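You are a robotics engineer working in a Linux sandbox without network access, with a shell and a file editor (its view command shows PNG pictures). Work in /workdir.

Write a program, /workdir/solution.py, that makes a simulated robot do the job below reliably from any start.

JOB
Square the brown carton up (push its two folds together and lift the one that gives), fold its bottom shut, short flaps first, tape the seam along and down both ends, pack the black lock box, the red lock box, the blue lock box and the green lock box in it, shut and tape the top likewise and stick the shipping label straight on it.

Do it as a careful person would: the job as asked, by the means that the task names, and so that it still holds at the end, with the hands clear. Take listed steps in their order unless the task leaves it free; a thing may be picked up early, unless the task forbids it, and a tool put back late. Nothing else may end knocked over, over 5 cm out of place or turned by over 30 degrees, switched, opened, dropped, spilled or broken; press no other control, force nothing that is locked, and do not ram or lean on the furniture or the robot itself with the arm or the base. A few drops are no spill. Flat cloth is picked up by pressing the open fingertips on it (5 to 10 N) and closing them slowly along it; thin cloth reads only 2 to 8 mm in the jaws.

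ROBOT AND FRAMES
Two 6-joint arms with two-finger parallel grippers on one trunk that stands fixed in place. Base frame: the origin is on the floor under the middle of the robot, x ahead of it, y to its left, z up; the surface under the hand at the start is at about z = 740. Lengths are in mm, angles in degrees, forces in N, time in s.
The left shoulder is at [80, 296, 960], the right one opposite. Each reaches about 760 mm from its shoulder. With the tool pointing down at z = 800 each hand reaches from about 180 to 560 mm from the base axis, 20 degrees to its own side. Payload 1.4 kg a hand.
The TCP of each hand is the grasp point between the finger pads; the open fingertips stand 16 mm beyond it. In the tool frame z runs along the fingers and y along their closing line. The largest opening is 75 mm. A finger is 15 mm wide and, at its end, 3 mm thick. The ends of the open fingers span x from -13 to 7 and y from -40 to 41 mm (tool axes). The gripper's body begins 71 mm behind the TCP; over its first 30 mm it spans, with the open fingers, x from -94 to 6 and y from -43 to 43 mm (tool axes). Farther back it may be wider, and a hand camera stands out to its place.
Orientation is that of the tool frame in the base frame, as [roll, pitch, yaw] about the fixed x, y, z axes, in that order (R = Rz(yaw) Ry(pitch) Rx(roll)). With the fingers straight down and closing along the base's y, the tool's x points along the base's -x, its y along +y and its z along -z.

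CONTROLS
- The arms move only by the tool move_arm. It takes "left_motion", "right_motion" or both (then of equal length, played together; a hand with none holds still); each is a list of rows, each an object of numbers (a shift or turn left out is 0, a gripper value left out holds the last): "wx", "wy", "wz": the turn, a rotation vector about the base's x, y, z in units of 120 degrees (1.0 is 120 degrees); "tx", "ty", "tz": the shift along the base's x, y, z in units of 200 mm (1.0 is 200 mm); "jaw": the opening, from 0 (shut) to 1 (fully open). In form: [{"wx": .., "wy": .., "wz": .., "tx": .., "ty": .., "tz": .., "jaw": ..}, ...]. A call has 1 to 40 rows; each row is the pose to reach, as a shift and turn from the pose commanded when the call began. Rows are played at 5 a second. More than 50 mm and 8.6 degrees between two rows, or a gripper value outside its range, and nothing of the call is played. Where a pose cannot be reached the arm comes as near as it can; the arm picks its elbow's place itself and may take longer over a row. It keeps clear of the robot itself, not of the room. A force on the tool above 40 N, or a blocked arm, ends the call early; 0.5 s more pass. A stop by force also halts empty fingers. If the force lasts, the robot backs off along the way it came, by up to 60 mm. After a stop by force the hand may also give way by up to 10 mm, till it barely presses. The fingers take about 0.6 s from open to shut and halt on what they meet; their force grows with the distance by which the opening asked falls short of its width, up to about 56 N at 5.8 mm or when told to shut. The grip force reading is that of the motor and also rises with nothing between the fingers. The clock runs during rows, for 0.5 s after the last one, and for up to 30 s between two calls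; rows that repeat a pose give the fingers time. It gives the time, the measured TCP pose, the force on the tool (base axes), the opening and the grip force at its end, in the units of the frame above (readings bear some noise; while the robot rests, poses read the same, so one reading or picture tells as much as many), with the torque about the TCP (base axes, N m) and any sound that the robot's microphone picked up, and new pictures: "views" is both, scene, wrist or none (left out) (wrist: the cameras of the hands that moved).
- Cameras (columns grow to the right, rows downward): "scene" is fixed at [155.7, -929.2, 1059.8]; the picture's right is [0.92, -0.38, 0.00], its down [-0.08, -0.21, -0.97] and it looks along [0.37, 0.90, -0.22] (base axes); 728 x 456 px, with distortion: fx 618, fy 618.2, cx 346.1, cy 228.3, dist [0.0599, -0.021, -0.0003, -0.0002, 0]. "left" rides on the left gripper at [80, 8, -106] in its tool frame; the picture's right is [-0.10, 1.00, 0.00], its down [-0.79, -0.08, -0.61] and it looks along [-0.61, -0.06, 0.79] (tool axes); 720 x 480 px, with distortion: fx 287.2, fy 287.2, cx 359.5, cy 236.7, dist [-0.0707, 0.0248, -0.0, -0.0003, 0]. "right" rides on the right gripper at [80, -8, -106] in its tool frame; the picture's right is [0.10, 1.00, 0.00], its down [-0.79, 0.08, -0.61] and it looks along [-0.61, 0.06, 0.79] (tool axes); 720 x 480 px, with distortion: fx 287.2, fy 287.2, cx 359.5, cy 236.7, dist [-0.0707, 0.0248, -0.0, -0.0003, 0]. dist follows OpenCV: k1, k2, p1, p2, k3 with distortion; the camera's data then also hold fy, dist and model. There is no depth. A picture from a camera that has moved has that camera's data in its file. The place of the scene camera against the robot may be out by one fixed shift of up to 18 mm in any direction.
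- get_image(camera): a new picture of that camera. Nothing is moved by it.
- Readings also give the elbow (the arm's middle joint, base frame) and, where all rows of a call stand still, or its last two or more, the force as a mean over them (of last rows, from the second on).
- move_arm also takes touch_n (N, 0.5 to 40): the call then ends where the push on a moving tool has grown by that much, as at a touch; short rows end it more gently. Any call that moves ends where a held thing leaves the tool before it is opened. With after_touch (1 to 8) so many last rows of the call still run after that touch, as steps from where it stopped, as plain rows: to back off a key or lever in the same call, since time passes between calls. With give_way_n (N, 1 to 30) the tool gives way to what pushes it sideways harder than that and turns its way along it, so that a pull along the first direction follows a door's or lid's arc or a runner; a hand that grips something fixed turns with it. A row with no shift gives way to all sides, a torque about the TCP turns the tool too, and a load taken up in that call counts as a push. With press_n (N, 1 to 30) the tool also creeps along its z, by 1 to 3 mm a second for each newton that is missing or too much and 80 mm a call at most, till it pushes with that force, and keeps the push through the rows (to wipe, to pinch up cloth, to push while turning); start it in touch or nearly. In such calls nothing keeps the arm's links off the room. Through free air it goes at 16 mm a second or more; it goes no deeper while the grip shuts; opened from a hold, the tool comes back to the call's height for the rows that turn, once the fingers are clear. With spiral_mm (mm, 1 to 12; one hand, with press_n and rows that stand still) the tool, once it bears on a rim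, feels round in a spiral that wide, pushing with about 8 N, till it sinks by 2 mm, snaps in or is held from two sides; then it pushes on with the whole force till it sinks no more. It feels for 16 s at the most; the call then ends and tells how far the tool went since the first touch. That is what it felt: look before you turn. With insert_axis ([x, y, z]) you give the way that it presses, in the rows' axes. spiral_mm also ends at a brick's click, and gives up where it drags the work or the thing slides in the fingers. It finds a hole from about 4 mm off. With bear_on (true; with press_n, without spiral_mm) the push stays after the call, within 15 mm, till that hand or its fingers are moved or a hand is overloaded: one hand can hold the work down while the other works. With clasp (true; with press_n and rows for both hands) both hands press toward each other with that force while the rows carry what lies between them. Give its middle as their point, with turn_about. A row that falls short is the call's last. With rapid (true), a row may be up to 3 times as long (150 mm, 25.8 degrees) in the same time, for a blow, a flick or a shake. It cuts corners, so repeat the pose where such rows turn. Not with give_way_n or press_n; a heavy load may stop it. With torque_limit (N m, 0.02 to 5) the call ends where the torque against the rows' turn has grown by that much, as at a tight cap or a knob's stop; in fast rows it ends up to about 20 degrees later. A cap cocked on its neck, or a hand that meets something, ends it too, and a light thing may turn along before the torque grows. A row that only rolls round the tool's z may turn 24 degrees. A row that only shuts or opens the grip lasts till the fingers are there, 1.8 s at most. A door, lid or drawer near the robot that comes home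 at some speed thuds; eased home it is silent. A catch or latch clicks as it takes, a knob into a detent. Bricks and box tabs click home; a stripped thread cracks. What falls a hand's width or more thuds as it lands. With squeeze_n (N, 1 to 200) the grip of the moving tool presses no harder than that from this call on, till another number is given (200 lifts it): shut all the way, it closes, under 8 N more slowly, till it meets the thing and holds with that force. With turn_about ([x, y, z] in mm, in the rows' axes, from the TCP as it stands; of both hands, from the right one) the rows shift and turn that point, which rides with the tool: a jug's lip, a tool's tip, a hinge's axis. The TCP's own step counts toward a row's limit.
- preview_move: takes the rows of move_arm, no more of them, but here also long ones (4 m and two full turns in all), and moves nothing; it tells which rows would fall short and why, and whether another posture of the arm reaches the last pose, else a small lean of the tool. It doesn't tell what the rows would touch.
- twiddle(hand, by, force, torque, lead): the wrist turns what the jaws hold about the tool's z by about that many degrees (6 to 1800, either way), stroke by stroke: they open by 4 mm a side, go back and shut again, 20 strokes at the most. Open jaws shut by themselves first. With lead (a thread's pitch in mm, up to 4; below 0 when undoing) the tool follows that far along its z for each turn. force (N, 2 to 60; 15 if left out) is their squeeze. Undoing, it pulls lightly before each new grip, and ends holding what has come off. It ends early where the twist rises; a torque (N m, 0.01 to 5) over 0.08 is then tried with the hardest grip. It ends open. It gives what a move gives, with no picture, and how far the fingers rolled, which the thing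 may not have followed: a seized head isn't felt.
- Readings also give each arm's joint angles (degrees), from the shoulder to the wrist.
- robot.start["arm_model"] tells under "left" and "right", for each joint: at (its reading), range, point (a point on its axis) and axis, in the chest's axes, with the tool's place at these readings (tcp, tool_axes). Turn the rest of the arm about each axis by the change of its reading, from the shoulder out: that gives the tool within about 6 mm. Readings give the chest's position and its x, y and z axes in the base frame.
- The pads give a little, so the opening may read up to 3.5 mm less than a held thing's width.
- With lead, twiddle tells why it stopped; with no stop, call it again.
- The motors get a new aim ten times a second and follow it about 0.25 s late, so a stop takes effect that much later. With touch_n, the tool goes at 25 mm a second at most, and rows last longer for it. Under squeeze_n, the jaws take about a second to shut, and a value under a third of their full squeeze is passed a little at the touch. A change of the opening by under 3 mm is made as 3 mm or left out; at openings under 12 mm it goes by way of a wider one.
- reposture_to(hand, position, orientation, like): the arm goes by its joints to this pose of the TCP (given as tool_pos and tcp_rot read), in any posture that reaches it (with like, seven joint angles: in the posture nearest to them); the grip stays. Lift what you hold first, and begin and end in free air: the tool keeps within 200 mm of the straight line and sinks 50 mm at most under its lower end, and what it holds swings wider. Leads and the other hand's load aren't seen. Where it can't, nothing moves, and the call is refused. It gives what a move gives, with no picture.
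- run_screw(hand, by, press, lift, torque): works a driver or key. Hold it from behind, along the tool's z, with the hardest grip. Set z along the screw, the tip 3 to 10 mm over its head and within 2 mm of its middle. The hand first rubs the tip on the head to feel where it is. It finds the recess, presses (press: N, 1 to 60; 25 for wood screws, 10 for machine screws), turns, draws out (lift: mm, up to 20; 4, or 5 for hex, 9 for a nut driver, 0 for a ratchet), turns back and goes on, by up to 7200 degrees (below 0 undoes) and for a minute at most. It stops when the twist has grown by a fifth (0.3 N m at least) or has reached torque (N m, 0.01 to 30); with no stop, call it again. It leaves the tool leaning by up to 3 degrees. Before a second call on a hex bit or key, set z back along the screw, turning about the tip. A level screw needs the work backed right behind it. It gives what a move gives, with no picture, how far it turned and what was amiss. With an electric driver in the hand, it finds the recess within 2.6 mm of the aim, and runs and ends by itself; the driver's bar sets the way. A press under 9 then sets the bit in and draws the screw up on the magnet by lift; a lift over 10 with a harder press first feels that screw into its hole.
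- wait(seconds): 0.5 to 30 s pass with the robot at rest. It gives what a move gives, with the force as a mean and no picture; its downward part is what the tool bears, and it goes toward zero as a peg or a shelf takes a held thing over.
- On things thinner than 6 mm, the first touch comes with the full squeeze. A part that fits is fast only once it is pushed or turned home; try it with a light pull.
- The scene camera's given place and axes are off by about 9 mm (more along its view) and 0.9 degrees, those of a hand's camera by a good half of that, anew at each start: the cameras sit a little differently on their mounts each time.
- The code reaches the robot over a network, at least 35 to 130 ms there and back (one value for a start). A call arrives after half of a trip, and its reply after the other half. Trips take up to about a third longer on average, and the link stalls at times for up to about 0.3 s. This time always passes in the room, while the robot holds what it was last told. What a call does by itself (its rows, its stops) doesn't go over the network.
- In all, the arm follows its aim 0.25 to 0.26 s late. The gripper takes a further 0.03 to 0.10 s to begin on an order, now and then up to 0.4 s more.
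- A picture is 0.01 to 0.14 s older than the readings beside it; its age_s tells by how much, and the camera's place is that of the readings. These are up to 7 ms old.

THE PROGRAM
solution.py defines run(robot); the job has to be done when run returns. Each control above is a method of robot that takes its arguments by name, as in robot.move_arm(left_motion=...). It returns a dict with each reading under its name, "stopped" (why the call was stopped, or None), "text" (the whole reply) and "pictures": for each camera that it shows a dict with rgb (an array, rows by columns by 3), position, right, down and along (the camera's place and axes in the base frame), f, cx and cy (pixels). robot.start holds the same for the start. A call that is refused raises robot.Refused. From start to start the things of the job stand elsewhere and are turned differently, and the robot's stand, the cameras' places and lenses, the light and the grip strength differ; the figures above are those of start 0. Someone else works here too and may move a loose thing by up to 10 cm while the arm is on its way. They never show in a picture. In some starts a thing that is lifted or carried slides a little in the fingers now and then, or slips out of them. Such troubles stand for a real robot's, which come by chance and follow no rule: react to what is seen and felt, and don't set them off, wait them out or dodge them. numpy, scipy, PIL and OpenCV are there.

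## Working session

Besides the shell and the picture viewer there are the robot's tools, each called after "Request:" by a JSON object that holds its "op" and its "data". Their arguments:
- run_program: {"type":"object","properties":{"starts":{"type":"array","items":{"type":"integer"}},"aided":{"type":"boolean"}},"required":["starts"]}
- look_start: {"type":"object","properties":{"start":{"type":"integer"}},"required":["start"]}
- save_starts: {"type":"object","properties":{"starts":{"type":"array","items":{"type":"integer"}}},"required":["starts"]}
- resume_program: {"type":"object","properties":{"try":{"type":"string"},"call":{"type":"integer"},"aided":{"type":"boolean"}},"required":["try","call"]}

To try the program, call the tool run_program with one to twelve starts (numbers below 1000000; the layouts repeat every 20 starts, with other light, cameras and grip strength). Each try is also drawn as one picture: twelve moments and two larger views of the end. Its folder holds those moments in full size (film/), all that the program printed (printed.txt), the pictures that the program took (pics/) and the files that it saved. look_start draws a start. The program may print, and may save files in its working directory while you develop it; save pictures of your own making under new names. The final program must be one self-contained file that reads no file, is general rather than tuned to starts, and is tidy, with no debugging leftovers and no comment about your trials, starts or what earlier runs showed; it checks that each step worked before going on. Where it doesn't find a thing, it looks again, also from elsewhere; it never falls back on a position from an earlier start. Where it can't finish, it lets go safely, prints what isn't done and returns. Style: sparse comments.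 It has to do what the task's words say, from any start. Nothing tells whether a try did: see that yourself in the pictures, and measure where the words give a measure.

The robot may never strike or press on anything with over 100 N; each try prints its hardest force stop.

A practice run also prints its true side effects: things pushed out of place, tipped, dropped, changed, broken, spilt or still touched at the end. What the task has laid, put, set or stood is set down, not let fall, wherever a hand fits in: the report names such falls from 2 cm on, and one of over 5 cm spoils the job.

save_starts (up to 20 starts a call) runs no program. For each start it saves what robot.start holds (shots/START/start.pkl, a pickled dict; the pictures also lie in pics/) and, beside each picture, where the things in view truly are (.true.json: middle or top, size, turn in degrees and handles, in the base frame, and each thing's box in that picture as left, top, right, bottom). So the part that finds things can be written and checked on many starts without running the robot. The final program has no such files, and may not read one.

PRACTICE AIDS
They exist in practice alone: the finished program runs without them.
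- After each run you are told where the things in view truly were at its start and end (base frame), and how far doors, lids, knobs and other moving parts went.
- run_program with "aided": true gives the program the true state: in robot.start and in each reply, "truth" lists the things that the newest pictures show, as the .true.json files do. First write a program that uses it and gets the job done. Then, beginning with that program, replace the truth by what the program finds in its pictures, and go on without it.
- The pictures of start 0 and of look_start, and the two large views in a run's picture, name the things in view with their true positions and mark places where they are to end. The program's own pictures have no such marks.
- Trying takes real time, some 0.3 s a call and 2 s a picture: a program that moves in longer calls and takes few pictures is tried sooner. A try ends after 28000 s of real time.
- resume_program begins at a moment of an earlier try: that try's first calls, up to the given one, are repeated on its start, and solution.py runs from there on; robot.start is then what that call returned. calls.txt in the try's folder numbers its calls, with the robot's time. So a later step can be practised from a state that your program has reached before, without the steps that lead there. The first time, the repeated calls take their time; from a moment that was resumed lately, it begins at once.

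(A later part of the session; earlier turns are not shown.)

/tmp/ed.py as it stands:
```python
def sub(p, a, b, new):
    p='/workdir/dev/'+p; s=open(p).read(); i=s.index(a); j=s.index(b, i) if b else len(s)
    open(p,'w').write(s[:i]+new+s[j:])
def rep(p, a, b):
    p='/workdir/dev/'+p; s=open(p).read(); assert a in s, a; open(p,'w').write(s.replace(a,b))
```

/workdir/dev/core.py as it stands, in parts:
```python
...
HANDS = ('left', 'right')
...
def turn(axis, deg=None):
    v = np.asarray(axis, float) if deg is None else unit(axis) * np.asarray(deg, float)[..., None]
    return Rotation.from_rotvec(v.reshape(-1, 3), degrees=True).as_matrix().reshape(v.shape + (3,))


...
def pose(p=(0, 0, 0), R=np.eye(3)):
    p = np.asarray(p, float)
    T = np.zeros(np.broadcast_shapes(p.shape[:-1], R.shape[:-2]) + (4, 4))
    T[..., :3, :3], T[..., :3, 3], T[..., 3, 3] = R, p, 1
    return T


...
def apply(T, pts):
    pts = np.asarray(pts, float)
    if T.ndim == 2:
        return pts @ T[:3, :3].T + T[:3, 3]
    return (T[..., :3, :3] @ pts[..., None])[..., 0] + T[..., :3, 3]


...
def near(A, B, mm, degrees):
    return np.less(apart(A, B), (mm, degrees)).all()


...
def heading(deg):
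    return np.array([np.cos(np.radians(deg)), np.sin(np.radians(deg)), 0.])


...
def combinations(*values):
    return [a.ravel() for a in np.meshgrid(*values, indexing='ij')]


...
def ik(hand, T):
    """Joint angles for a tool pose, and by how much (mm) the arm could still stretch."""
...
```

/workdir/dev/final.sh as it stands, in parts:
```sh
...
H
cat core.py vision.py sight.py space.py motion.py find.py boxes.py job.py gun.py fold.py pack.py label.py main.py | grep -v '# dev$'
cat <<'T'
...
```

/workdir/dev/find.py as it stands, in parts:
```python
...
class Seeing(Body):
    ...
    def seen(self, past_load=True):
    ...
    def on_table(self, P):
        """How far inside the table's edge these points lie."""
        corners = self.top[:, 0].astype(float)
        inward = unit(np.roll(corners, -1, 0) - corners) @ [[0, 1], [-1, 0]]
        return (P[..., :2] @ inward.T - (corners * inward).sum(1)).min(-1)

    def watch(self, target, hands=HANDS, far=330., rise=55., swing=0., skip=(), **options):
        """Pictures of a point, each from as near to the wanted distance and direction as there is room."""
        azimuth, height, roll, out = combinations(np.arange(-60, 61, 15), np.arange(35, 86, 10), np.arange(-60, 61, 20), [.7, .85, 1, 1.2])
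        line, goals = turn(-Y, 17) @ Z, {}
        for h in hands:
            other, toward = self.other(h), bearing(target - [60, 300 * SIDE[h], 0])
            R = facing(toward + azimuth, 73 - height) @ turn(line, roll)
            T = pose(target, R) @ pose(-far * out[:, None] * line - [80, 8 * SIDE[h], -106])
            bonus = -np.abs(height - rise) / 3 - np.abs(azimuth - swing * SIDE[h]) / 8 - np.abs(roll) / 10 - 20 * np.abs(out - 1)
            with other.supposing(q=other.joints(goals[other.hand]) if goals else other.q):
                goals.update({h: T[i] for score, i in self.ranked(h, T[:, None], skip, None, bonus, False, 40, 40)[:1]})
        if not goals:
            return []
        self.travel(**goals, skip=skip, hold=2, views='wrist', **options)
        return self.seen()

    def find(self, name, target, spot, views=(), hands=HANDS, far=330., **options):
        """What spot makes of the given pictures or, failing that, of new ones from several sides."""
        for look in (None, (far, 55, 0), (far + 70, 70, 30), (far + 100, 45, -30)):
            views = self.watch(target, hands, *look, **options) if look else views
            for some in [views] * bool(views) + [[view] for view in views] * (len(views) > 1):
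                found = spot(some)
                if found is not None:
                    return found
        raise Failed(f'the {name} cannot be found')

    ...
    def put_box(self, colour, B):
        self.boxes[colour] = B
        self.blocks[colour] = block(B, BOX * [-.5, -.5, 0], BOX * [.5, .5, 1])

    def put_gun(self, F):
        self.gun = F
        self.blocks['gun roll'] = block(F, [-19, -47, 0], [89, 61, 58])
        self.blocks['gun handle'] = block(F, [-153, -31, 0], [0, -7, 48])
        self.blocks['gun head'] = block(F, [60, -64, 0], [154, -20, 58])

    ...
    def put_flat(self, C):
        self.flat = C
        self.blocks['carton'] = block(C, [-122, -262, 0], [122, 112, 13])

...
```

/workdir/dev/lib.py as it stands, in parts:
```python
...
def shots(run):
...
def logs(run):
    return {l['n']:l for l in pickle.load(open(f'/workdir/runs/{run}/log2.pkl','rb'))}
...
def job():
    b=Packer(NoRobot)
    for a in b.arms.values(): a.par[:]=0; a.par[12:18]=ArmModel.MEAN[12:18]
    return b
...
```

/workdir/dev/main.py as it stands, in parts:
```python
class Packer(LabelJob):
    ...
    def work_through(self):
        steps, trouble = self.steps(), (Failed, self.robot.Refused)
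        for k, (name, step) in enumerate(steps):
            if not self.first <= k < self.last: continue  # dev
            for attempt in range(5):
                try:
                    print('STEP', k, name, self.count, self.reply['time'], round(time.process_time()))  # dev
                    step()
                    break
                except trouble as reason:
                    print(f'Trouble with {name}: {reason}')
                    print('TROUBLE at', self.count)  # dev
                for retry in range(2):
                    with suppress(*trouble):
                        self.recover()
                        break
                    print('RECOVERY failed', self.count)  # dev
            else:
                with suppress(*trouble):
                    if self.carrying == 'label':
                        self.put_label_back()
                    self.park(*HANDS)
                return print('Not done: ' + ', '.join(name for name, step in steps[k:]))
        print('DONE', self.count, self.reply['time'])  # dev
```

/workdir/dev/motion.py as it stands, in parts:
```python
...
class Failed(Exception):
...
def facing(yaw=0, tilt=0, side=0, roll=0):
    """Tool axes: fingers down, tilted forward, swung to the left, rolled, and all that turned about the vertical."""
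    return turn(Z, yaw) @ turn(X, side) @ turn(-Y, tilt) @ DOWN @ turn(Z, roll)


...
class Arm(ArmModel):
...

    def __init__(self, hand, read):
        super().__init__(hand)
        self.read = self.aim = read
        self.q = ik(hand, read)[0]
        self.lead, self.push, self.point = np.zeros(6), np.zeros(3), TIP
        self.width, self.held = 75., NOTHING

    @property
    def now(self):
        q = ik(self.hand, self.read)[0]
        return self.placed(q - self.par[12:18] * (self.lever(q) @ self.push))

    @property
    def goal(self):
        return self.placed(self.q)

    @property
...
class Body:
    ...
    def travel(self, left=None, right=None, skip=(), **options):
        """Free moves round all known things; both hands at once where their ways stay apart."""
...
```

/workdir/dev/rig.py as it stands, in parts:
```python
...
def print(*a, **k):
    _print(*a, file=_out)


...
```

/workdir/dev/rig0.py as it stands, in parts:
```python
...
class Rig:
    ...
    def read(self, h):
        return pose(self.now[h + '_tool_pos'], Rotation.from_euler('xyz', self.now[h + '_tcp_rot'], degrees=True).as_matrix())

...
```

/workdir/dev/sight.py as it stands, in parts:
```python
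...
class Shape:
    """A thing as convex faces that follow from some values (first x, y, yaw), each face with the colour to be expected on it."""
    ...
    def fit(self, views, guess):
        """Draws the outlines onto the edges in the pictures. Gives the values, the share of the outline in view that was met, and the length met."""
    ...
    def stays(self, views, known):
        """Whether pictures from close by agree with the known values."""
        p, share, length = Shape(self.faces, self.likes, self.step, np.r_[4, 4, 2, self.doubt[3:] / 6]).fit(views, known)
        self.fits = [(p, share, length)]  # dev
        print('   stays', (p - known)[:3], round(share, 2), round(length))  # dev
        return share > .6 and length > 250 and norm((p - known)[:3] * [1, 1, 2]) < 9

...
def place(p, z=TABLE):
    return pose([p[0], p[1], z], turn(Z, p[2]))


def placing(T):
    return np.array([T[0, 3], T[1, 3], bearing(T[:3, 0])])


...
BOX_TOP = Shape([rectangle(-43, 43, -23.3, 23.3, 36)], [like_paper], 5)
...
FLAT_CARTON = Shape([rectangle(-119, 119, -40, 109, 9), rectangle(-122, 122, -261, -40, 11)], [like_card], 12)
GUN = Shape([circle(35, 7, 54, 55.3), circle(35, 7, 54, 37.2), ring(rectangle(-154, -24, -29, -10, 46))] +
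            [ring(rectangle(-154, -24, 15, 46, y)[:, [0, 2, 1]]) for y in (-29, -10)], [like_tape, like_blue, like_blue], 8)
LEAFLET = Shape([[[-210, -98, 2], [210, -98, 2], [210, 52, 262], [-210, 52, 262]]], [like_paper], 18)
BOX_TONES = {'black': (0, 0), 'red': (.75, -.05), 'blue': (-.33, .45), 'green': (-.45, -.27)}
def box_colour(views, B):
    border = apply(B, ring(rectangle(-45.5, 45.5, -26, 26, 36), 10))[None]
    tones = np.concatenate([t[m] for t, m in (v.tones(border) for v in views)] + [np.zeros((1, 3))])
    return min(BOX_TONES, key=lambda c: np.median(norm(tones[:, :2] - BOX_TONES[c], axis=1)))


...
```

View /workdir/v/m.png

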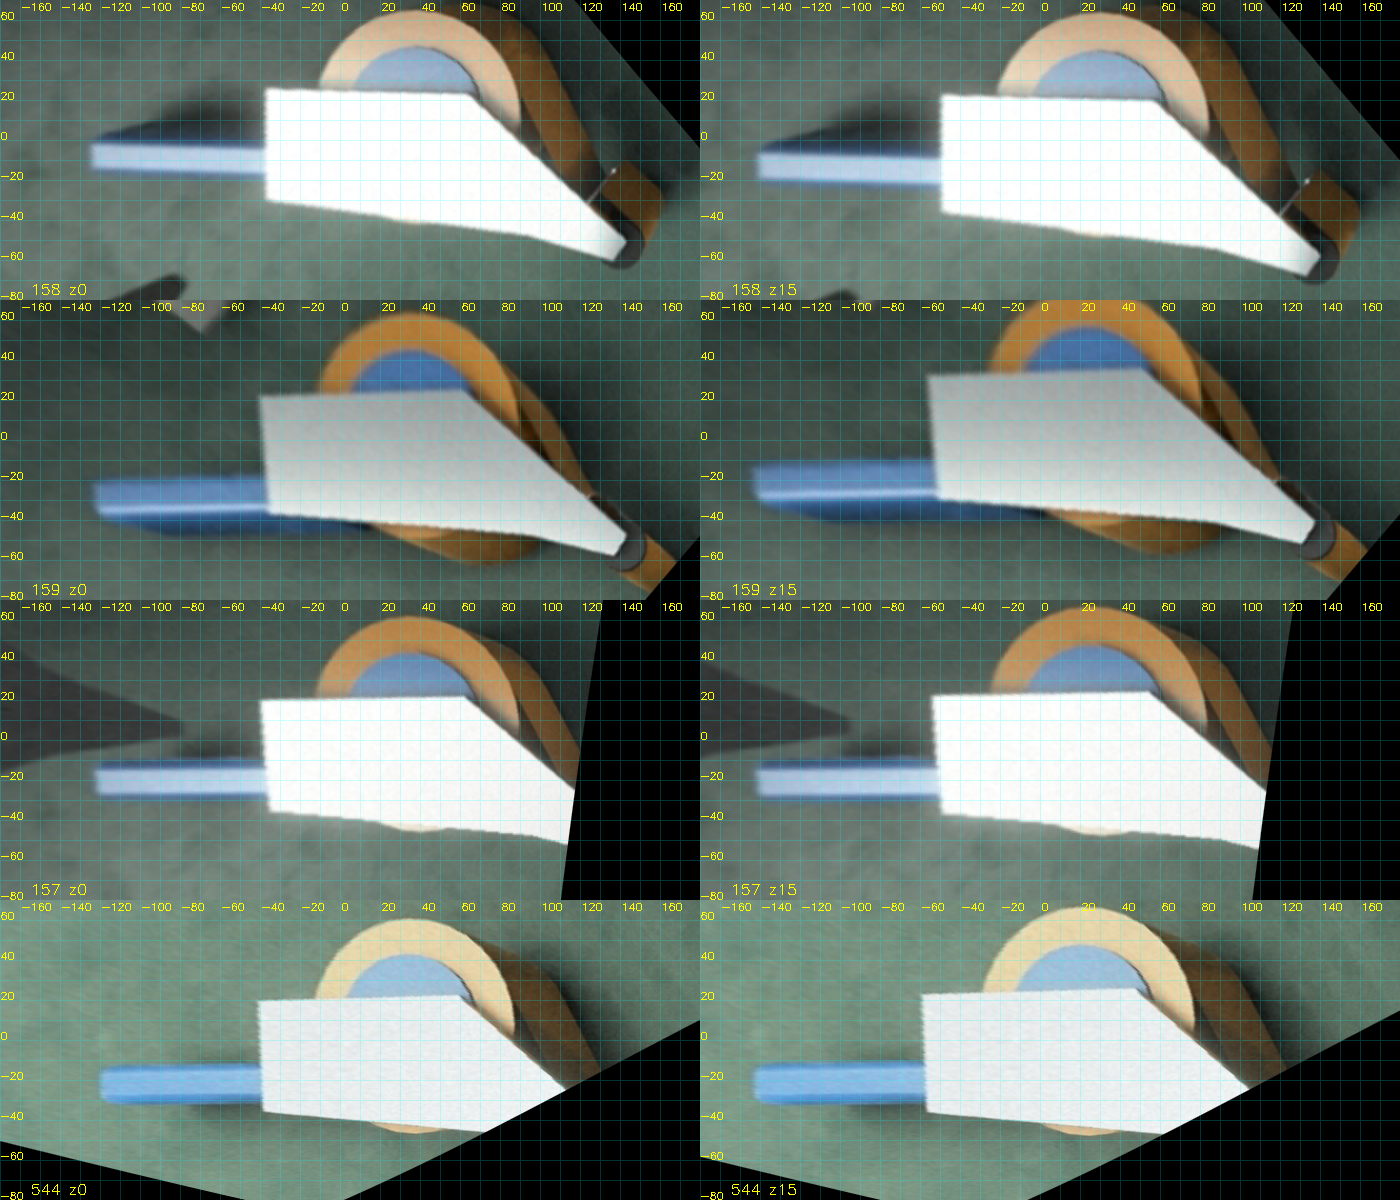

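```bash
cd /workdir; grep -l "left the tool" runs/*/out.txt | while read f; do echo "$f $(grep -c '^STEP' $f) $(grep 'Trouble.*left the tool' $f | sed 's/:.*//; s/Trouble with //' | tr '\n' ';') $(grep -c '^#.*left the tool' $f)"; done; echo; for r in 076 077 078 079 080 081; do echo $r $(ls -d runs/${r}_* | sed 's/.*start//' | tr '\n' ' '); done; cat dev/pack.py | sed -n 1,149p
```

```text
runs/077_start206/out.txt 13 packing the boxes;packing the boxes; 2
runs/081_start231/out.txt 8 making room; 1
runs/081_start233/out.txt 9 folding and taping the bottom; 1
runs/081_start234/out.txt 12 folding and taping the top; 1
runs/081_start237/out.txt 12 packing the boxes; 1
runs/081_start239/out.txt 14 folding and taping the bottom; 1

076 163
077 100 121 142 163 184 206
078 100 121 142 163 184 206
079 226
080 13 206
081 227 228 229 230 231 232 233 234 235 236 237 239


SLOTS = ((False, 1), (False, -1), (True, 1), (True, -1))


class PackJob(FoldJob):
    def inside(self, x, y, z, tilt, yaw):
        """A box in the carton, by its middle and that middle's height over the floor."""
        x, y, z, tilt, yaw = np.broadcast_arrays(x, y, z + FLOOR - TALL / 2 - self.below, tilt, yaw)
        return self.carton @ pose(np.stack([x, y, z], -1), turn(-Y, tilt) @ turn(Z, yaw)) @ pose(-18 * Z)

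    def in_carton(self, B):
        return apply(inv(self.carton), apply(B, 18 * Z))

    def slot_ways(self, slot, grips):
        """For each grip, the best way of lowering a box into a corner of the carton: score, grip, the box's way and the least gap on it."""
        (far, end), arm = slot, self.right
        x, y, tilt, way_round, layer = (a[:, None] for a in combinations(
            [22, 28, 34] if far else [-18, -12, -6], [54] if end > 0 else np.arange(-60, -46, 3), [10, 15, 20] if far else [-4, 0, 4], [90, -90], [0, 37]))
        share, heights = np.array([0, .35, .75, 1, 1]), np.array([195, 145, 100, 62, 21]) + layer * np.array([0, 0, 0, .4, 1])
        B = self.inside(x * share, y * (.6 + .4 * share), heights + np.abs(tilt) / 2, 15 + (tilt - 15) * np.minimum(1.6 * share, 1), way_round)
        walls = [b for name, b in self.blocks.items() if name.startswith(('carton wall', 'carton flap', *self.packed))]
        loose = self.box_gap(B, walls).min(1)
        usable = (layer[:, 0] > 0) == (loose[layer[:, 0] == 0].max() < -3)
        others = tuple(name for name in self.blocks if not name.startswith(('carton wall', 'carton flap', 'leaflet', *self.packed)))
        found = []
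        for grip in grips:
            room = arm.room(B @ grip).min(1)
            i = np.flatnonzero((room > 1) & usable)
            if len(i):
                with arm.supposing(held=NOTHING):
                    gap = self.clearance('right', B[i] @ grip, others, 63, True).min(1)
                score = np.minimum(gap, 7) + np.minimum(loose[i], 7) + np.minimum(room[i], 8) / 2 - np.abs(tilt[i, 0]) / 10 - x[i, 0] * (not far) / 8
                k = score.argmax()
                found.append((score[k], grip, B[i[k]], min(gap[k], loose[i[k]])))
                self.info = np.array([gap[k], loose[i[k]], room[i[k]], x[i[k], 0], y[i[k], 0], tilt[i[k], 0], way_round[i[k], 0], layer[i[k], 0]])  # dev
        if not found:
            raise Failed('no way into the carton')
        return sorted(found, key=lambda f: -f[0])

    def draw_near(self, colour):
        """The shut fingers draw a box to the near wall."""
        x, y, z = self.in_carton(self.boxes[colour])
        tilt, lean, off, way_round = (a[:, None] for a in combinations([0, 4, 8, 12], np.arange(0, 25, 4), np.arange(-20, 21, 5), [90, -90]))
        tips = np.stack(np.broadcast_arrays([x + 20, x + 42, x + 42, -16, -6, -6], (y + off) * [.6, 1, 1, 1, 1, .6], z + np.array([150, 40, 6, 6, 40, 150])), -1)
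        ways = self.carton @ tip_at(tips, turn(-Y, np.maximum(tilt, [8, 0, 0, 0, 0, 0])) @ turn(Z, way_round) @ turn(-Y, lean) @ axes(-Z, x=X))
        gap = self.clearance('right', ways, ('carton inside', colour), 0, True).min(1)
        aside = np.maximum(np.abs(off - way_round / 15) - 8, 0)[:, 0]
        i = np.argmax(np.where(self.right.room(ways).min(1) > 1, np.minimum(gap, 6) - aside / 2, -99))
        print('draw', gap[i], [a[i, 0] for a in (tilt, lean, off, way_round)])  # dev
        if not self.arrive({'right': ways[i, 0]}, self.find_carton, jaw={'right': 0}):
            return
        self.go(right=ways[i, 1:3], speed=90, hold=1)
        if norm(self.right.lag) < 12:
            self.go(right=ways[i, 3], speed=35, push={'right': -self.carton[:3, 0]}, hold=2)
            self.state('drawn', apply(inv(self.carton), self.right.tip), self.right.exerted())  # dev
            self.go(right=ways[i, 4:], speed=110, push={'right': 0 * Z})
            self.put_box(colour, self.inside(-45, y, 18, 0, 90))
        else:
            self.go(right=ways[i, 1::-1], speed=110)

    def look_inside(self):
        """Finds the carton and the boxes on its floor anew."""
        self.find_carton()
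        K, unseen = self.carton, list(self.packed)
        panels = [(K @ flap_pose(side, 0), K @ flap_pose(side, angle), (LONG if side % 180 == 0 else WIDE) / 2) for side, angle in self.flaps.items()]
        for look in ((250, 85, 0), (260, 75, 50), (260, 75, -50)):
            for view in self.watch(apply(K, -10 * Z), ('right',), *look) if unseen else ():
                view.hide(pose(), [np.r_[apply(W, [[0, -a, -TALL], [0, a, -TALL]]), apply(F, [[0, -a, FLAP], [0, a, FLAP]])]
                                   for W, F, a in panels if apply(inv(W), view.T[:3, 3])[0] > 0], 3)
                for colour in list(unseen):
                    others = [self.boxes[c][:2, 3] for c in self.packed if c != colour]
                    right = lambda p: all(norm(p[:2] - q) > 48 for q in others) and (np.abs(self.in_carton(place(p))[:2]) < [55, 85]).all()
                    p = PACKED_TOP.spot([view], placing(self.boxes[colour]), (.75, 100), 60, np.arange(-45, 46, 7.5), right)
                    print('   inside', self.count, colour, [(round(f[1], 2), round(f[2])) for f in PACKED_TOP.fits])  # dev
                    if p is not None:
                        self.put_box(colour, place(p, TABLE + FLOOR))
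                        unseen.remove(colour)
        self.show_packed()  # dev
        print('unseen', unseen)  # dev

    def pack_box(self, colour, slot):
        lean, offset = combinations([16, 20, 24], [-28, -20, -12, -4, 4])
        for attempt in range(8):
            self.set_up()
            options = [(o[0] - abs(apply(o[1], TIP)[0]) / 30, o[1]) for o in self.slot_ways(slot, box_grip(lean, offset, 0, 16))]
            score, grips = map(np.array, zip(*sorted((o for o in options if o[0] > max(o[0] for o in options) - 1.5), key=lambda o: -o[0])))
            both = (pose(R=turn(Z, [0, 180.]))[:, None] @ grips).reshape(-1, 4, 4)
            found = self.ranked('right', over(self.boxes[colour] @ both), (colour, 'table'), 75, np.tile(score, 2), most=10)
            if not found:
                if not self.move_box(colour, self.free_places(colour, [block(self.carton, *outline(self.below)[[0, -1]])], grips[0])):
                    break
                continue
            twin, i = divmod(found[0][1], len(grips))
            self.put_box(colour, self.boxes[colour] @ pose(R=turn(Z, 180. * twin)))
            self.park('left')
            if self.take_box('right', colour, grips[i]):
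                if self.enter(slot, -2 - 3 * attempt):
                    return
                self.set_box('right', self.boxes[colour])
        raise Failed(f'the {colour} box cannot be packed')

    def enter(self, slot, least):
        """Lowers the box in the hand into the carton. False where there is no way in as it sits in the fingers."""
        for attempt in range(5):
            score, grip, way, gap = self.slot_ways(slot, [self.grip])[0]
            print('slot', self.carrying, round(score, 1), self.info, apply(grip, TIP), rotvec(grip[:3, :3] @ axes(-Z, x=X).T))  # dev
            if gap < least:
                return False
            there = self.arrive({'right': way[0] @ grip}, self.find_carton)
            self.check_box('right')
            if there and near(grip, self.grip, 3, 3):
                way = way @ self.grip
                self.go(right=way[1:4], speed=70, spin=25)
                if norm(self.right.lag) < 12:
                    self.leave_box(way)
                    return True
                self.go(right=way[2::-1], speed=70, spin=25)
                self.inspect_carton()
        return False

    def leave_box(self, way):
        colour = self.carrying
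        self.go(right=way[4], speed=40, hold=1)
        self.show_box('right', colour)  # dev
        B = self.right.now @ inv(self.grip)
        self.release('right', 63)
        self.put_box(colour, place([*apply(B, 18 * Z)[:2], bearing(B[:3, 0])], TABLE + FLOOR))
        self.packed.append(colour)
        self.go(right=way[3::-1], speed=110)

    def seek_box(self, colour):
        """Finds a box that has left the fingers, on the table or in the carton."""
        with suppress(Failed):
            self.find_box(colour)
        if self.taped and (np.abs(self.in_carton(self.boxes[colour])[:2]) < [WIDE / 2, LONG / 2]).all():
            self.packed.append(colour)
            self.look_inside()

    def pack(self):
        for colour, (far, end) in zip(COLOURS, SLOTS):
            if colour not in self.packed:
                self.pack_box(colour, (far, end))
                if far:
                    self.look_inside()
            for attempt in range(3):
                if not far and len(self.packed) < 3 and -36 < self.in_carton(self.boxes[colour])[0] < 20:
                    self.draw_near(colour)
                    self.look_inside()
```

```bash
cd /workdir; cat > dev/t_ud.py <<'E'
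exec(open('/workdir/dev/lib.py').read())
P0=np.array([[-39,20],[62,22],[150,-50],[143,-60],[-36,-36.]])
for run,ns in (('081_start233',(157,158,159,167,168,169)),('081_start234',(544,548)),('081_start239',range(473,520))):
    S=shots(run); L=logs(run)
    for n in ns:
        if (n,'r') not in S: continue
        l=L[n]; v=S[n,'r']
        t=[t for t in l['reply']['truth'] if 'tape gun' in t['name']]
        if not t: continue
        t=t[0]; G=l['memo']['gauge']
        F=G@pose(t['centre'],turn(Z,t['yaw'])@turn(Y,-4)@turn(X,180))@pose(-29*Z)
        sh=Shape(lambda p: apply(F,np.c_[p.reshape(5,2),np.zeros(5)])[None],[like_paper],7,[15]*10)
        p,s,le=sh.fit([v],P0.ravel())
        print(run,n,p,round(s,2),round(le),t['centre'],t['yaw'],t['tilt'],t.get('handles'))
E
python3 dev/t_ud.py; grep -n "self.find(" dev/{find,boxes,job,gun,fold,pack,label,main}.py; grep -n "def find\|def put_\|def spot\|gauge" dev/rig.py; sed -n 110,166p dev/rig.py
```

```text
081_start233 157 [-41.8  21.   66.6  21.4 151.3 -48.4 143.8 -51.  -36.6 -35.7] 0.99 381 [511.0, -553.0, 767.0] 147.0 175 [[579.0, -619.0, 761.0]]
081_start233 158 [-38.6  25.5  68.6  24.1 149.8 -46.6 142.6 -50.5 -38.  -31. ] 0.99 449 [512.0, -553.0, 767.0] 146.0 176 [[580.0, -619.0, 761.0]]
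081_start233 159 [-42.6  24.8  67.8  22.8 151.5 -52.3 145.3 -56.6 -37.1 -35.7] 0.97 463 [510.0, -555.0, 767.0] 146.0 175 [[578.0, -621.0, 761.0]]
081_start233 167 [-42.6  19.6  66.2  19.9 150.  -50.  143.8 -50.8 -38.8 -35.1] 1.0 348 [510.0, -561.0, 767.0] 145.0 176 [[576.0, -628.0, 761.0]]
081_start233 168 [-40.9  25.4  66.   25.  150.8 -49.  144.  -49.8 -40.4 -31.5] 0.97 382 [508.0, -562.0, 767.0] 145.0 176 [[575.0, -630.0, 761.0]]
081_start233 169 [-40.   25.1  67.5  24.4 149.4 -45.8 142.1 -49.9 -38.9 -31.5] 0.99 449 [509.0, -563.0, 767.0] 145.0 176 [[575.0, -631.0, 761.0]]
081_start234 544 [-43.2  20.7  64.2  21.8 150.2 -49.7 143.7 -51.5 -40.7 -35.7] 1.0 343 [451.0, -670.0, 767.0] 99.0 176 [[447.0, -765.0, 761.0]]
dev/find.py:166:        self.put_flat(place(self.find('flat carton', apply(C, -75 * Y), spot, views, far=380.)))
dev/find.py:172:        self.put_box(colour, place(self.find(colour + ' box', apply(B, 36 * Z), spot, views, hands)))
dev/find.py:179:            self.put_gun(place(self.find('tape gun', apply(F, [-30, 0, 40]), spot, (), ('right',), 300.)))
dev/find.py:205:            p = self.find('carton', K[:3, 3], lambda views: shape.spot(views, guess, (.6, 400)), (), hands, 380.)
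dev/find.py:229:        p, share, length, lying, below = self.find('carton', self.carton[:3, 3], spot, far=400.)
dev/label.py:19:        self.put_label(place(self.find('label', apply(F, 75 * Z), spot, views, ('left',), 260.)))
dev/label.py:68:        slip = self.find('label', apply(F, 50 * Y), spot, (), ('right',), 230.)
dev/label.py:123:        L = place(self.find('label', G[:3, 3], spot, (), ('right',), 230.), G[2, 3])
114:            'leaflet', 'home', 'work', 'gauge', 'rest', 'todo', 'packed', 'zone', 'carrying', 'gun_used', 'stage', 'sounds', 'labelled', 'taped')
135:        self.gauge = pose(Q.mean(0) - R @ P.mean(0), R)
136:        print('gauge', round(bearing(R[:, 0]), 2), (Q - P).mean(0)[:2], 'left over', np.abs(apply(self.gauge, P) - Q).max())
141:        e = t and placing(F) - placing(self.gauge @ place([*t['centre'][:2], t['yaw'] + offset]))
144:    def find_flat(self, *a, **k):
147:    def find_gun(self, *a, **k):
148:        r = super().find_gun(*a, **k); 'gauge' in self.__dict__ and self.against('blue tape gun', self.gun, GUN); return r
150:    def find_box(self, c, *a, **k):
153:    def find_carton(self, *a, **k):
156:        K = K is not None and self.gauge @ K
165:        print('   box', self.count, colour, self.arms[h].width, t and ('err', apply(B, 18 * Z) - apply(self.gauge, t['centre']), round(wrap(bearing(B[:3, 0]) - t['yaw'] - bearing(self.gauge[:3, 0]), 180), 1), t['tilt']), 'F', self.arms[h].exerted())
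170:        print('   gun', self.count, self.right.width, t and ('err', apply(F, 29 * Z) - apply(self.gauge, t['centre']), round(wrap(bearing(F[:3, 0]) - t['yaw'] - bearing(self.gauge[:3, 0])), 1), t['tilt']), 'F', self.right.exerted())
174:        print('   label', self.count, self.left.width, t and (apply(inv(G) @ self.gauge, t['centre']), round(wrap(t['yaw'] + bearing(self.gauge[:3, 0]) - bearing(G[:3, 0]), 180), 1), t['tilt'], np.array(t['foot_top_z']) - G[2, 3]), 'F', self.left.exerted() @ G[:3, :3])


class Rig(Dev, Packer):
    MEMO = ("seam", "bias", "trim", "end", "grip", "flaps", "below", 'carton', 'blocks', 'gun', 'boxes', 'label', 'notes', 'start', 'known', 'top', 'flat', 'shear',
            'leaflet', 'home', 'work', 'gauge', 'rest', 'todo', 'packed', 'zone', 'carrying', 'gun_used', 'stage', 'sounds', 'labelled', 'taped')
    first, last = 0, 99

    def do(self, first=0, last=99):
        self.first, self.last, self.quiet = first, last, True
        self.taped = max(self.taped, (first > 4) + (first > 7))
        self.work_through()

    def survey(self):
        super().survey()
        self.frame()
        self.stay('left', 'right')

    def frame(self):
        """Turn and shift from the true frame into the calibrated one, from the things as first found."""
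        P, Q = [], []
        for n, F in [(c + ' lock box', B) for c, B in self.boxes.items()] + [('shipping label', self.label), ('brown carton', self.flat), ('blue tape gun', self.gun)]:
            if n in self.known:
                P.append([*self.known[n]['centre'][:2], 0]); Q.append([*F[:2, 3], 0])
        P, Q = np.array(P), np.array(Q)
        R = turn(Z, rotvec(Rotation.align_vectors(Q - Q.mean(0), P - P.mean(0))[0].as_matrix())[2] * 0 + np.degrees(np.arctan2(np.cross(P - P.mean(0), Q - Q.mean(0))[:, 2].sum(), ((P - P.mean(0)) * (Q - Q.mean(0))).sum())))
        self.gauge = pose(Q.mean(0) - R @ P.mean(0), R)
        print('gauge', round(bearing(R[:, 0]), 2), (Q - P).mean(0)[:2], 'left over', np.abs(apply(self.gauge, P) - Q).max())

    def against(self, name, F, shape, offset=0, period=360):
        t = {t['name']: t for t in self.reply.get('truth', [])}.get(name)
        fits = [(round(f[1], 2), round(f[2])) for f in getattr(shape, 'fits', [])]
        e = t and placing(F) - placing(self.gauge @ place([*t['centre'][:2], t['yaw'] + offset]))
        print('  found', self.count, name, placing(F), fits, 'err', t and np.r_[e[:2], wrap(e[2], period)], (t or {}).get('tilt') or '')

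    def find_flat(self, *a, **k):
        r = super().find_flat(*a, **k); self.against('brown carton', self.flat, FLAT_CARTON, 90); return r

    def find_gun(self, *a, **k):
        r = super().find_gun(*a, **k); 'gauge' in self.__dict__ and self.against('blue tape gun', self.gun, GUN); return r

    def find_box(self, c, *a, **k):
        r = super().find_box(c, *a, **k); self.against(c + ' lock box', self.boxes[c], BOX_TOP, 0, 180); return r

    def find_carton(self, *a, **k):
        r = super().find_carton(*a, **k)
        K, C = self.carton_true('top' if self.below < FLAP else 'bottom'), self.carton
        K = K is not None and self.gauge @ K
        print('  found', self.count, 'carton', C[:3, 3], round(bearing(C[:3, 1]) - 90, 1), 'shear', round(self.shear, 1), np.array(list(self.flaps.values())).round(),
              [(round(f[1], 2), round(f[2])) for f in self.shape.fits], 'err', K is not False and np.r_[(C - K)[:3, 3], wrap(bearing(C[:3, 1]) - bearing(K[:3, 1]), 180)])
        self.state()
        return r

    def show_box(self, h, colour):
        t = self.truth().get(colour + ' lock box')
        B = self.arms[h].now @ inv(self.grip)
        print('   box', self.count, colour, self.arms[h].width, t and ('err', apply(B, 18 * Z) - apply(self.gauge, t['centre']), round(wrap(bearing(B[:3, 0]) - t['yaw'] - bearing(self.gauge[:3, 0]), 180), 1), t['tilt']), 'F', self.arms[h].exerted())
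```

```bash
cd /workdir; cat dev/label.py | sed -n 1,149p | grep -n "find\|def " ; cat dev/dr.sh; cat dev/dry.py
```

```text
7:def tab(F, y, z, pitch):
16:    def find_label(self, views=()):
19:        self.put_label(place(self.find('label', apply(F, 75 * Z), spot, views, ('left',), 260.)))
22:    def label_place(self):
25:    def plan_label(self):
41:    def take_label(self):
45:        self.find_label()
56:    def check_label(self):
60:        def spot(views):
68:        slip = self.find('label', apply(F, 50 * Y), spot, (), ('right',), 230.)
73:    def plan_dabs(self, G, left):
86:    def dab(self, G, R, places, stay=False):
94:    def stick_label(self):
99:            if self.check_label() & self.find_carton(self.seen(), ('right',)):
118:    def smooth_label(self):
123:        L = place(self.find('label', G[:3, 3], spot, (), ('right',), 230.), G[2, 3])
136:    def put_label_on(self):
144:    def put_label_back(self):
#!/bin/bash
# dr.sh call code run...: dry runs, two at a time
cd /workdir; n=$1; code=$2; shift; shift
printf '%s\n' "$@" | xargs -P 2 -I{} sh -c "timeout 270 python3 dev/dry.py {} $n \"$code\" > /tmp/dry_{}.txt 2>&1"
for r in "$@"; do echo == $r; sed -E 's/([0-9]\.[0-9])[0-9]{4,}/\1/g; s/ +/ /g; s/\[ /[/g; s/\. / /g' /tmp/dry_$r.txt | grep -v "^resumed\|^walls\|in hand" | cut -c1-${W:-150}; done
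# dry run against a perfect robot and perfect sight: dry.py run call [experiment code]
import os, sys
os.makedirs('/tmp/dry%d' % os.getpid(), exist_ok=True); os.chdir('/tmp/dry%d' % os.getpid())
open('out.txt','w').close()
exec(open('/workdir/solution.py').read())
src, n0 = sys.argv[1], int(sys.argv[2])
class Fake:
    Refused = Exception
    def __init__(s):
        l = [l for l in pickle.load(open(f'/workdir/runs/{src}/log2.pkl','rb')) if l['n']==n0][0]; s.start = dict(l['reply']); s.r = dict(s.start)
    def move_arm(s, **a):
        r = dict(s.r); r.pop('pictures', None); r['truth'] = []
        for h in HANDS:
            if h+'_motion' in a:
                T = fk(h, g.arms[h].q)
                r[h+'_tool_pos'] = list(T[:3,3]); r[h+'_tcp_rot'] = list(Rotation.from_matrix(T[:3,:3]).as_euler('xyz', degrees=True))
                n = len(a[h+'_motion']); j = a[h+'_motion'][-1].get('jaw')
                if j is not None: r[h+'_gripper_width'] = 75*j or {20: 55, 200: 22}.get(a.get('squeeze_n'), 3 * ('squeeze_n' in a))
        r['time'] = round(r['time']+n*.2+.6,1); r['stopped']=None; r['heard']='rip' if g.carrying=='gun' else None
        s.r = r
        return r
class V:
    T = pose(); hide = lambda *a: 0; hand = 'right'
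Seeing.seen = lambda s, *a: [V()]
def _find(self, name, target, spot, views=(), hands=HANDS, far=330., **options):
    if not views: self.watch(target, hands, far, **options)
    if name == 'carton':
        K = self.carton; return np.array([*K[:2, 3], bearing(K[:3, 1]) - 90, 0, *self.flaps.values()])
    if name == 'label' and self.carrying: return pose()
    if name == 'label' and self.labelled: return placing(self.label_place())
    return placing({'flat carton': self.flat, 'tape gun': self.gun, 'label': self.label}.get(name, self.boxes.get(name.split()[0])))
Seeing.find = _find
Shape.fit = lambda s, v, p: (np.array(p, float), 1, 1000 - abs(p[3]))
Shape.carried = lambda s, v, F, *a: (F, 1, 1000)
Shape.fits = []
Rig.wall_angle = lambda s: 0
Shape.spot = lambda s, v, p, *a: p; View.hide = Rig.show_packed = Rig.show_label = Rig.state = Rig.against = Rig.show_box = Rig.show_gun = Rig.frame = Rig.survey = lambda *a: None
Rig.inspect_carton = Rig.find_carton = Seeing.find_carton; Shape.stays = lambda *a: True
g = Rig(Fake()).resume(src)
g.__dict__.setdefault('home', g.gun); g.__dict__.pop('seen', 0)
try: exec(sys.argv[3]) if len(sys.argv) > 3 else main(g)
except Failed as e: print('FAILED', e)
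except Exception as e:
    import traceback; print(traceback.format_exc()[-900:])
_print(''.join(l for l in open('out.txt') if l[0] != '#')[-int(os.environ.get('N', 6000)):], 'end', g.reply['time'], round(time.process_time()), flush=True)
os._exit(0)
```

```bash
cd /workdir; cat > dev/t_flip.py <<'E'
exec(open('/workdir/dev/lib.py').read())
import itertools
g=job(); arm=g.right
def way(roll,t0,t1,t2,back=0):
    e=np.radians([68,52,36,20,6])
    u=np.r_[0,0,0,0,110,283.6*np.cos(e)]; h=np.r_[86,21,170,325,310,283.6*np.sin(e)]
    u=u-back*np.r_[0,0,0,0,np.ones(6)]
    t=np.r_[t0,t0,(t0+t1)/2,t1,t1-28,np.linspace(t1-28,t2,5)]
    return pose(np.c_[u,0*u,h],facing(0,t,0,roll))
r,yaw=combinations(np.arange(160,521,20),np.arange(-180,180,10))
Q=pose(np.c_[60+r,0*r-300,0*r+740],turn(Z,yaw))
res=[]
for roll,t0,t1,t2,back in itertools.product((0,180),(-15,0,15,30),(-15,0,14,28,42,56),(-15,0,15,30),(0,80)):
    T=Q[:,None]@way(roll,t0,t1,t2,back)
    room=arm.room(T).min(1); steady=np.abs(np.diff(ik('right',T)[0],axis=1)).max((1,2))<60
    ok=(room>4)&steady
    res.append((ok.sum(),roll,t0,t1,t2,back,ok))
res.sort(key=lambda x:-x[0])
for x in res[:8]+[x for x in res if x[1]==180][:4]:
    ok=x[-1]; print(x[:6],'r',r[ok].min(),r[ok].max(),'yaw',sorted(set(yaw[ok].tolist())))
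E
python3 dev/t_flip.py
```

```text
(np.int64(155), 0, 0, 56, 30, 80) r 160 420 yaw [-60, -50, -40, -30, -20, -10, 0, 10, 20, 30, 40, 50, 60]
(np.int64(155), 0, 15, 56, 30, 80) r 160 420 yaw [-60, -50, -40, -30, -20, -10, 0, 10, 20, 30, 40, 50, 60]
(np.int64(148), 0, -15, 56, 30, 80) r 160 420 yaw [-60, -50, -40, -30, -20, -10, 0, 10, 20, 30, 40, 50, 60]
(np.int64(141), 0, 30, 56, 30, 80) r 180 420 yaw [-60, -50, -40, -30, -20, -10, 0, 10, 20, 30, 40, 50, 60]
(np.int64(124), 0, 0, 56, 15, 80) r 160 380 yaw [-60, -50, -40, -30, -20, -10, 0, 10, 20, 30, 40, 50, 60]
(np.int64(124), 0, 15, 56, 15, 80) r 160 380 yaw [-60, -50, -40, -30, -20, -10, 0, 10, 20, 30, 40, 50, 60]
(np.int64(119), 0, -15, 56, 15, 80) r 160 380 yaw [-60, -50, -40, -30, -20, -10, 0, 10, 20, 30, 40, 50, 60]
(np.int64(117), 0, 0, 56, 30, 0) r 160 380 yaw [-60, -50, -40, -30, -20, -10, 0, 10, 20, 30, 40, 50, 60]
(np.int64(48), 180, -15, -15, 30, 80) r 200 340 yaw [-180, -170, -160, -150, 150, 160, 170]
(np.int64(48), 180, 0, -15, 30, 80) r 200 340 yaw [-180, -170, -160, -150, 150, 160, 170]
(np.int64(48), 180, 15, -15, 30, 80) r 200 340 yaw [-180, -170, -160, -150, 150, 160, 170]
(np.int64(45), 180, -15, -15, 15, 80) r 220 340 yaw [-180, -170, -160, -150, 150, 160, 170]
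```

```bash
cd /workdir/dev; mkdir -p bak081 && cp core.py vision.py sight.py space.py motion.py find.py boxes.py job.py gun.py fold.py pack.py label.py main.py rig.py bak081/; cat ed.py; cat > /tmp/p1.py <<'E'
from ed import *
# sight
rep('sight.py', "LEAFLET = Shape(", """OVERTURNED = pose(27 * Z, turn(Y, -4) @ turn(X, 180)) @ pose(-29 * Z)
GUN_PLATE = Shape([apply(OVERTURNED, [[-41, 22, 0], [67, 22, 0], [151, -47, 0], [143, -53, 0], [-38, -34, 0]])], [like_paper], 7)
LEAFLET = Shape(""")
# find
sub('find.py', "    def find(self, name", "    @property\n    def lying", '''    def find(self, name, target, spot, views=(), hands=HANDS, far=330., wide=None):
        """What spot makes of the given pictures or of new ones from several sides; failing that, what wide makes of the table all round."""
        around = [target + 200 * heading(a) for a in range(0, 360, 60)]
        looks = [(spot, None)] + [(spot, (target, hands, far + more, *side)) for more, *side in ((0, 55), (70, 70, 30), (100, 45, -30))]
        for spot, look in looks + [(wide, (p, HANDS, far + 70, 65)) for p in around if wide and self.on_table(p) > 0]:
            views = self.watch(*look) if look else views
            for some in [views] * bool(views) + [[view] for view in views] * (len(views) > 1):
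                found = spot(some)
                if found is not None:
                    return found
        raise Failed(f'the {name} cannot be found')

    def find_flat(self, views=()):
        """Like the other finders: true where the thing is still near the place that it was known at."""
        C, spot = self.flat, lambda views: FLAT_CARTON.spot(views, placing(self.flat), (.75, 450), 150, np.arange(-84, 85, 6))
        self.put_flat(place(self.find('flat carton', apply(C, -75 * Y), spot, views, far=380.)))
        return near(C, self.flat, 12, 4)

    def find_box(self, colour, views=(), hands=HANDS):
        def spot(views, span=130):
            return BOX_TOP.spot(views, placing(B), (.8, span), span, np.arange(-90, 90, 7.5), lambda p: box_colour(views, place(p)) == colour)

        B = self.boxes[colour]
        self.put_box(colour, place(self.find(colour + ' box', apply(B, 36 * Z), spot, views, hands, wide=lambda views: spot(views, 340))))
        return near(B, self.boxes[colour], 12, 8)

    def find_gun(self, views=()):
        def spot(views, span=130):
            for shape, rest, share in sides:
                p = shape.spot(views, placing(F), (share, 300), span, np.arange(-180, 180, 6))
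                if p is not None:
                    return place(p) @ rest
            return None

        F, sides = self.gun, [(GUN, pose(), .65), (GUN_PLATE, OVERTURNED, .8)][::-1 if self.overturned else 1]
        if not (views and sides[0][0].stays(views, placing(F))):
            self.put_gun(self.find('tape gun', apply(F, [-30, 0, 30]), spot, (), ('right',), 300., lambda views: spot(views, 340)))
        return near(F, self.gun, 10, 5)

    @property
    def overturned(self):
        return self.gun[2, 2] < 0

''')
rep('find.py', "(.8, span), span", "(.8, 130), span")
rep('find.py', "far=330., rise=55., swing=0., skip=(), **options):", "far=330., rise=55., swing=0.):")
rep('find.py', "T[:, None], skip, None, bonus", "T[:, None], (), None, bonus")
rep('find.py', "self.travel(**goals, skip=skip, hold=2, views='wrist', **options)\n        return self.seen()", "self.travel(**goals, hold=2, views='wrist')\n        return self.seen()")
E
grep -n "self.watch(\|skip=" find.py boxes.py job.py gun.py fold.py pack.py label.py main.py | cut -c1-160
```

```text
def sub(p, a, b, new):
    p='/workdir/dev/'+p; s=open(p).read(); i=s.index(a); j=s.index(b, i) if b else len(s)
    open(p,'w').write(s[:i]+new+s[j:])
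def rep(p, a, b):
    p='/workdir/dev/'+p; s=open(p).read(); assert a in s, a; open(p,'w').write(s.replace(a,b))
find.py:137:    def watch(self, target, hands=HANDS, far=330., rise=55., swing=0., skip=(), **options):
find.py:150:        self.travel(**goals, skip=skip, hold=2, views='wrist', **options)
find.py:156:            views = self.watch(target, hands, *look, **options) if look else views
pack.py:68:            for view in self.watch(apply(K, -10 * Z), ('right',), *look) if unseen else ():
```

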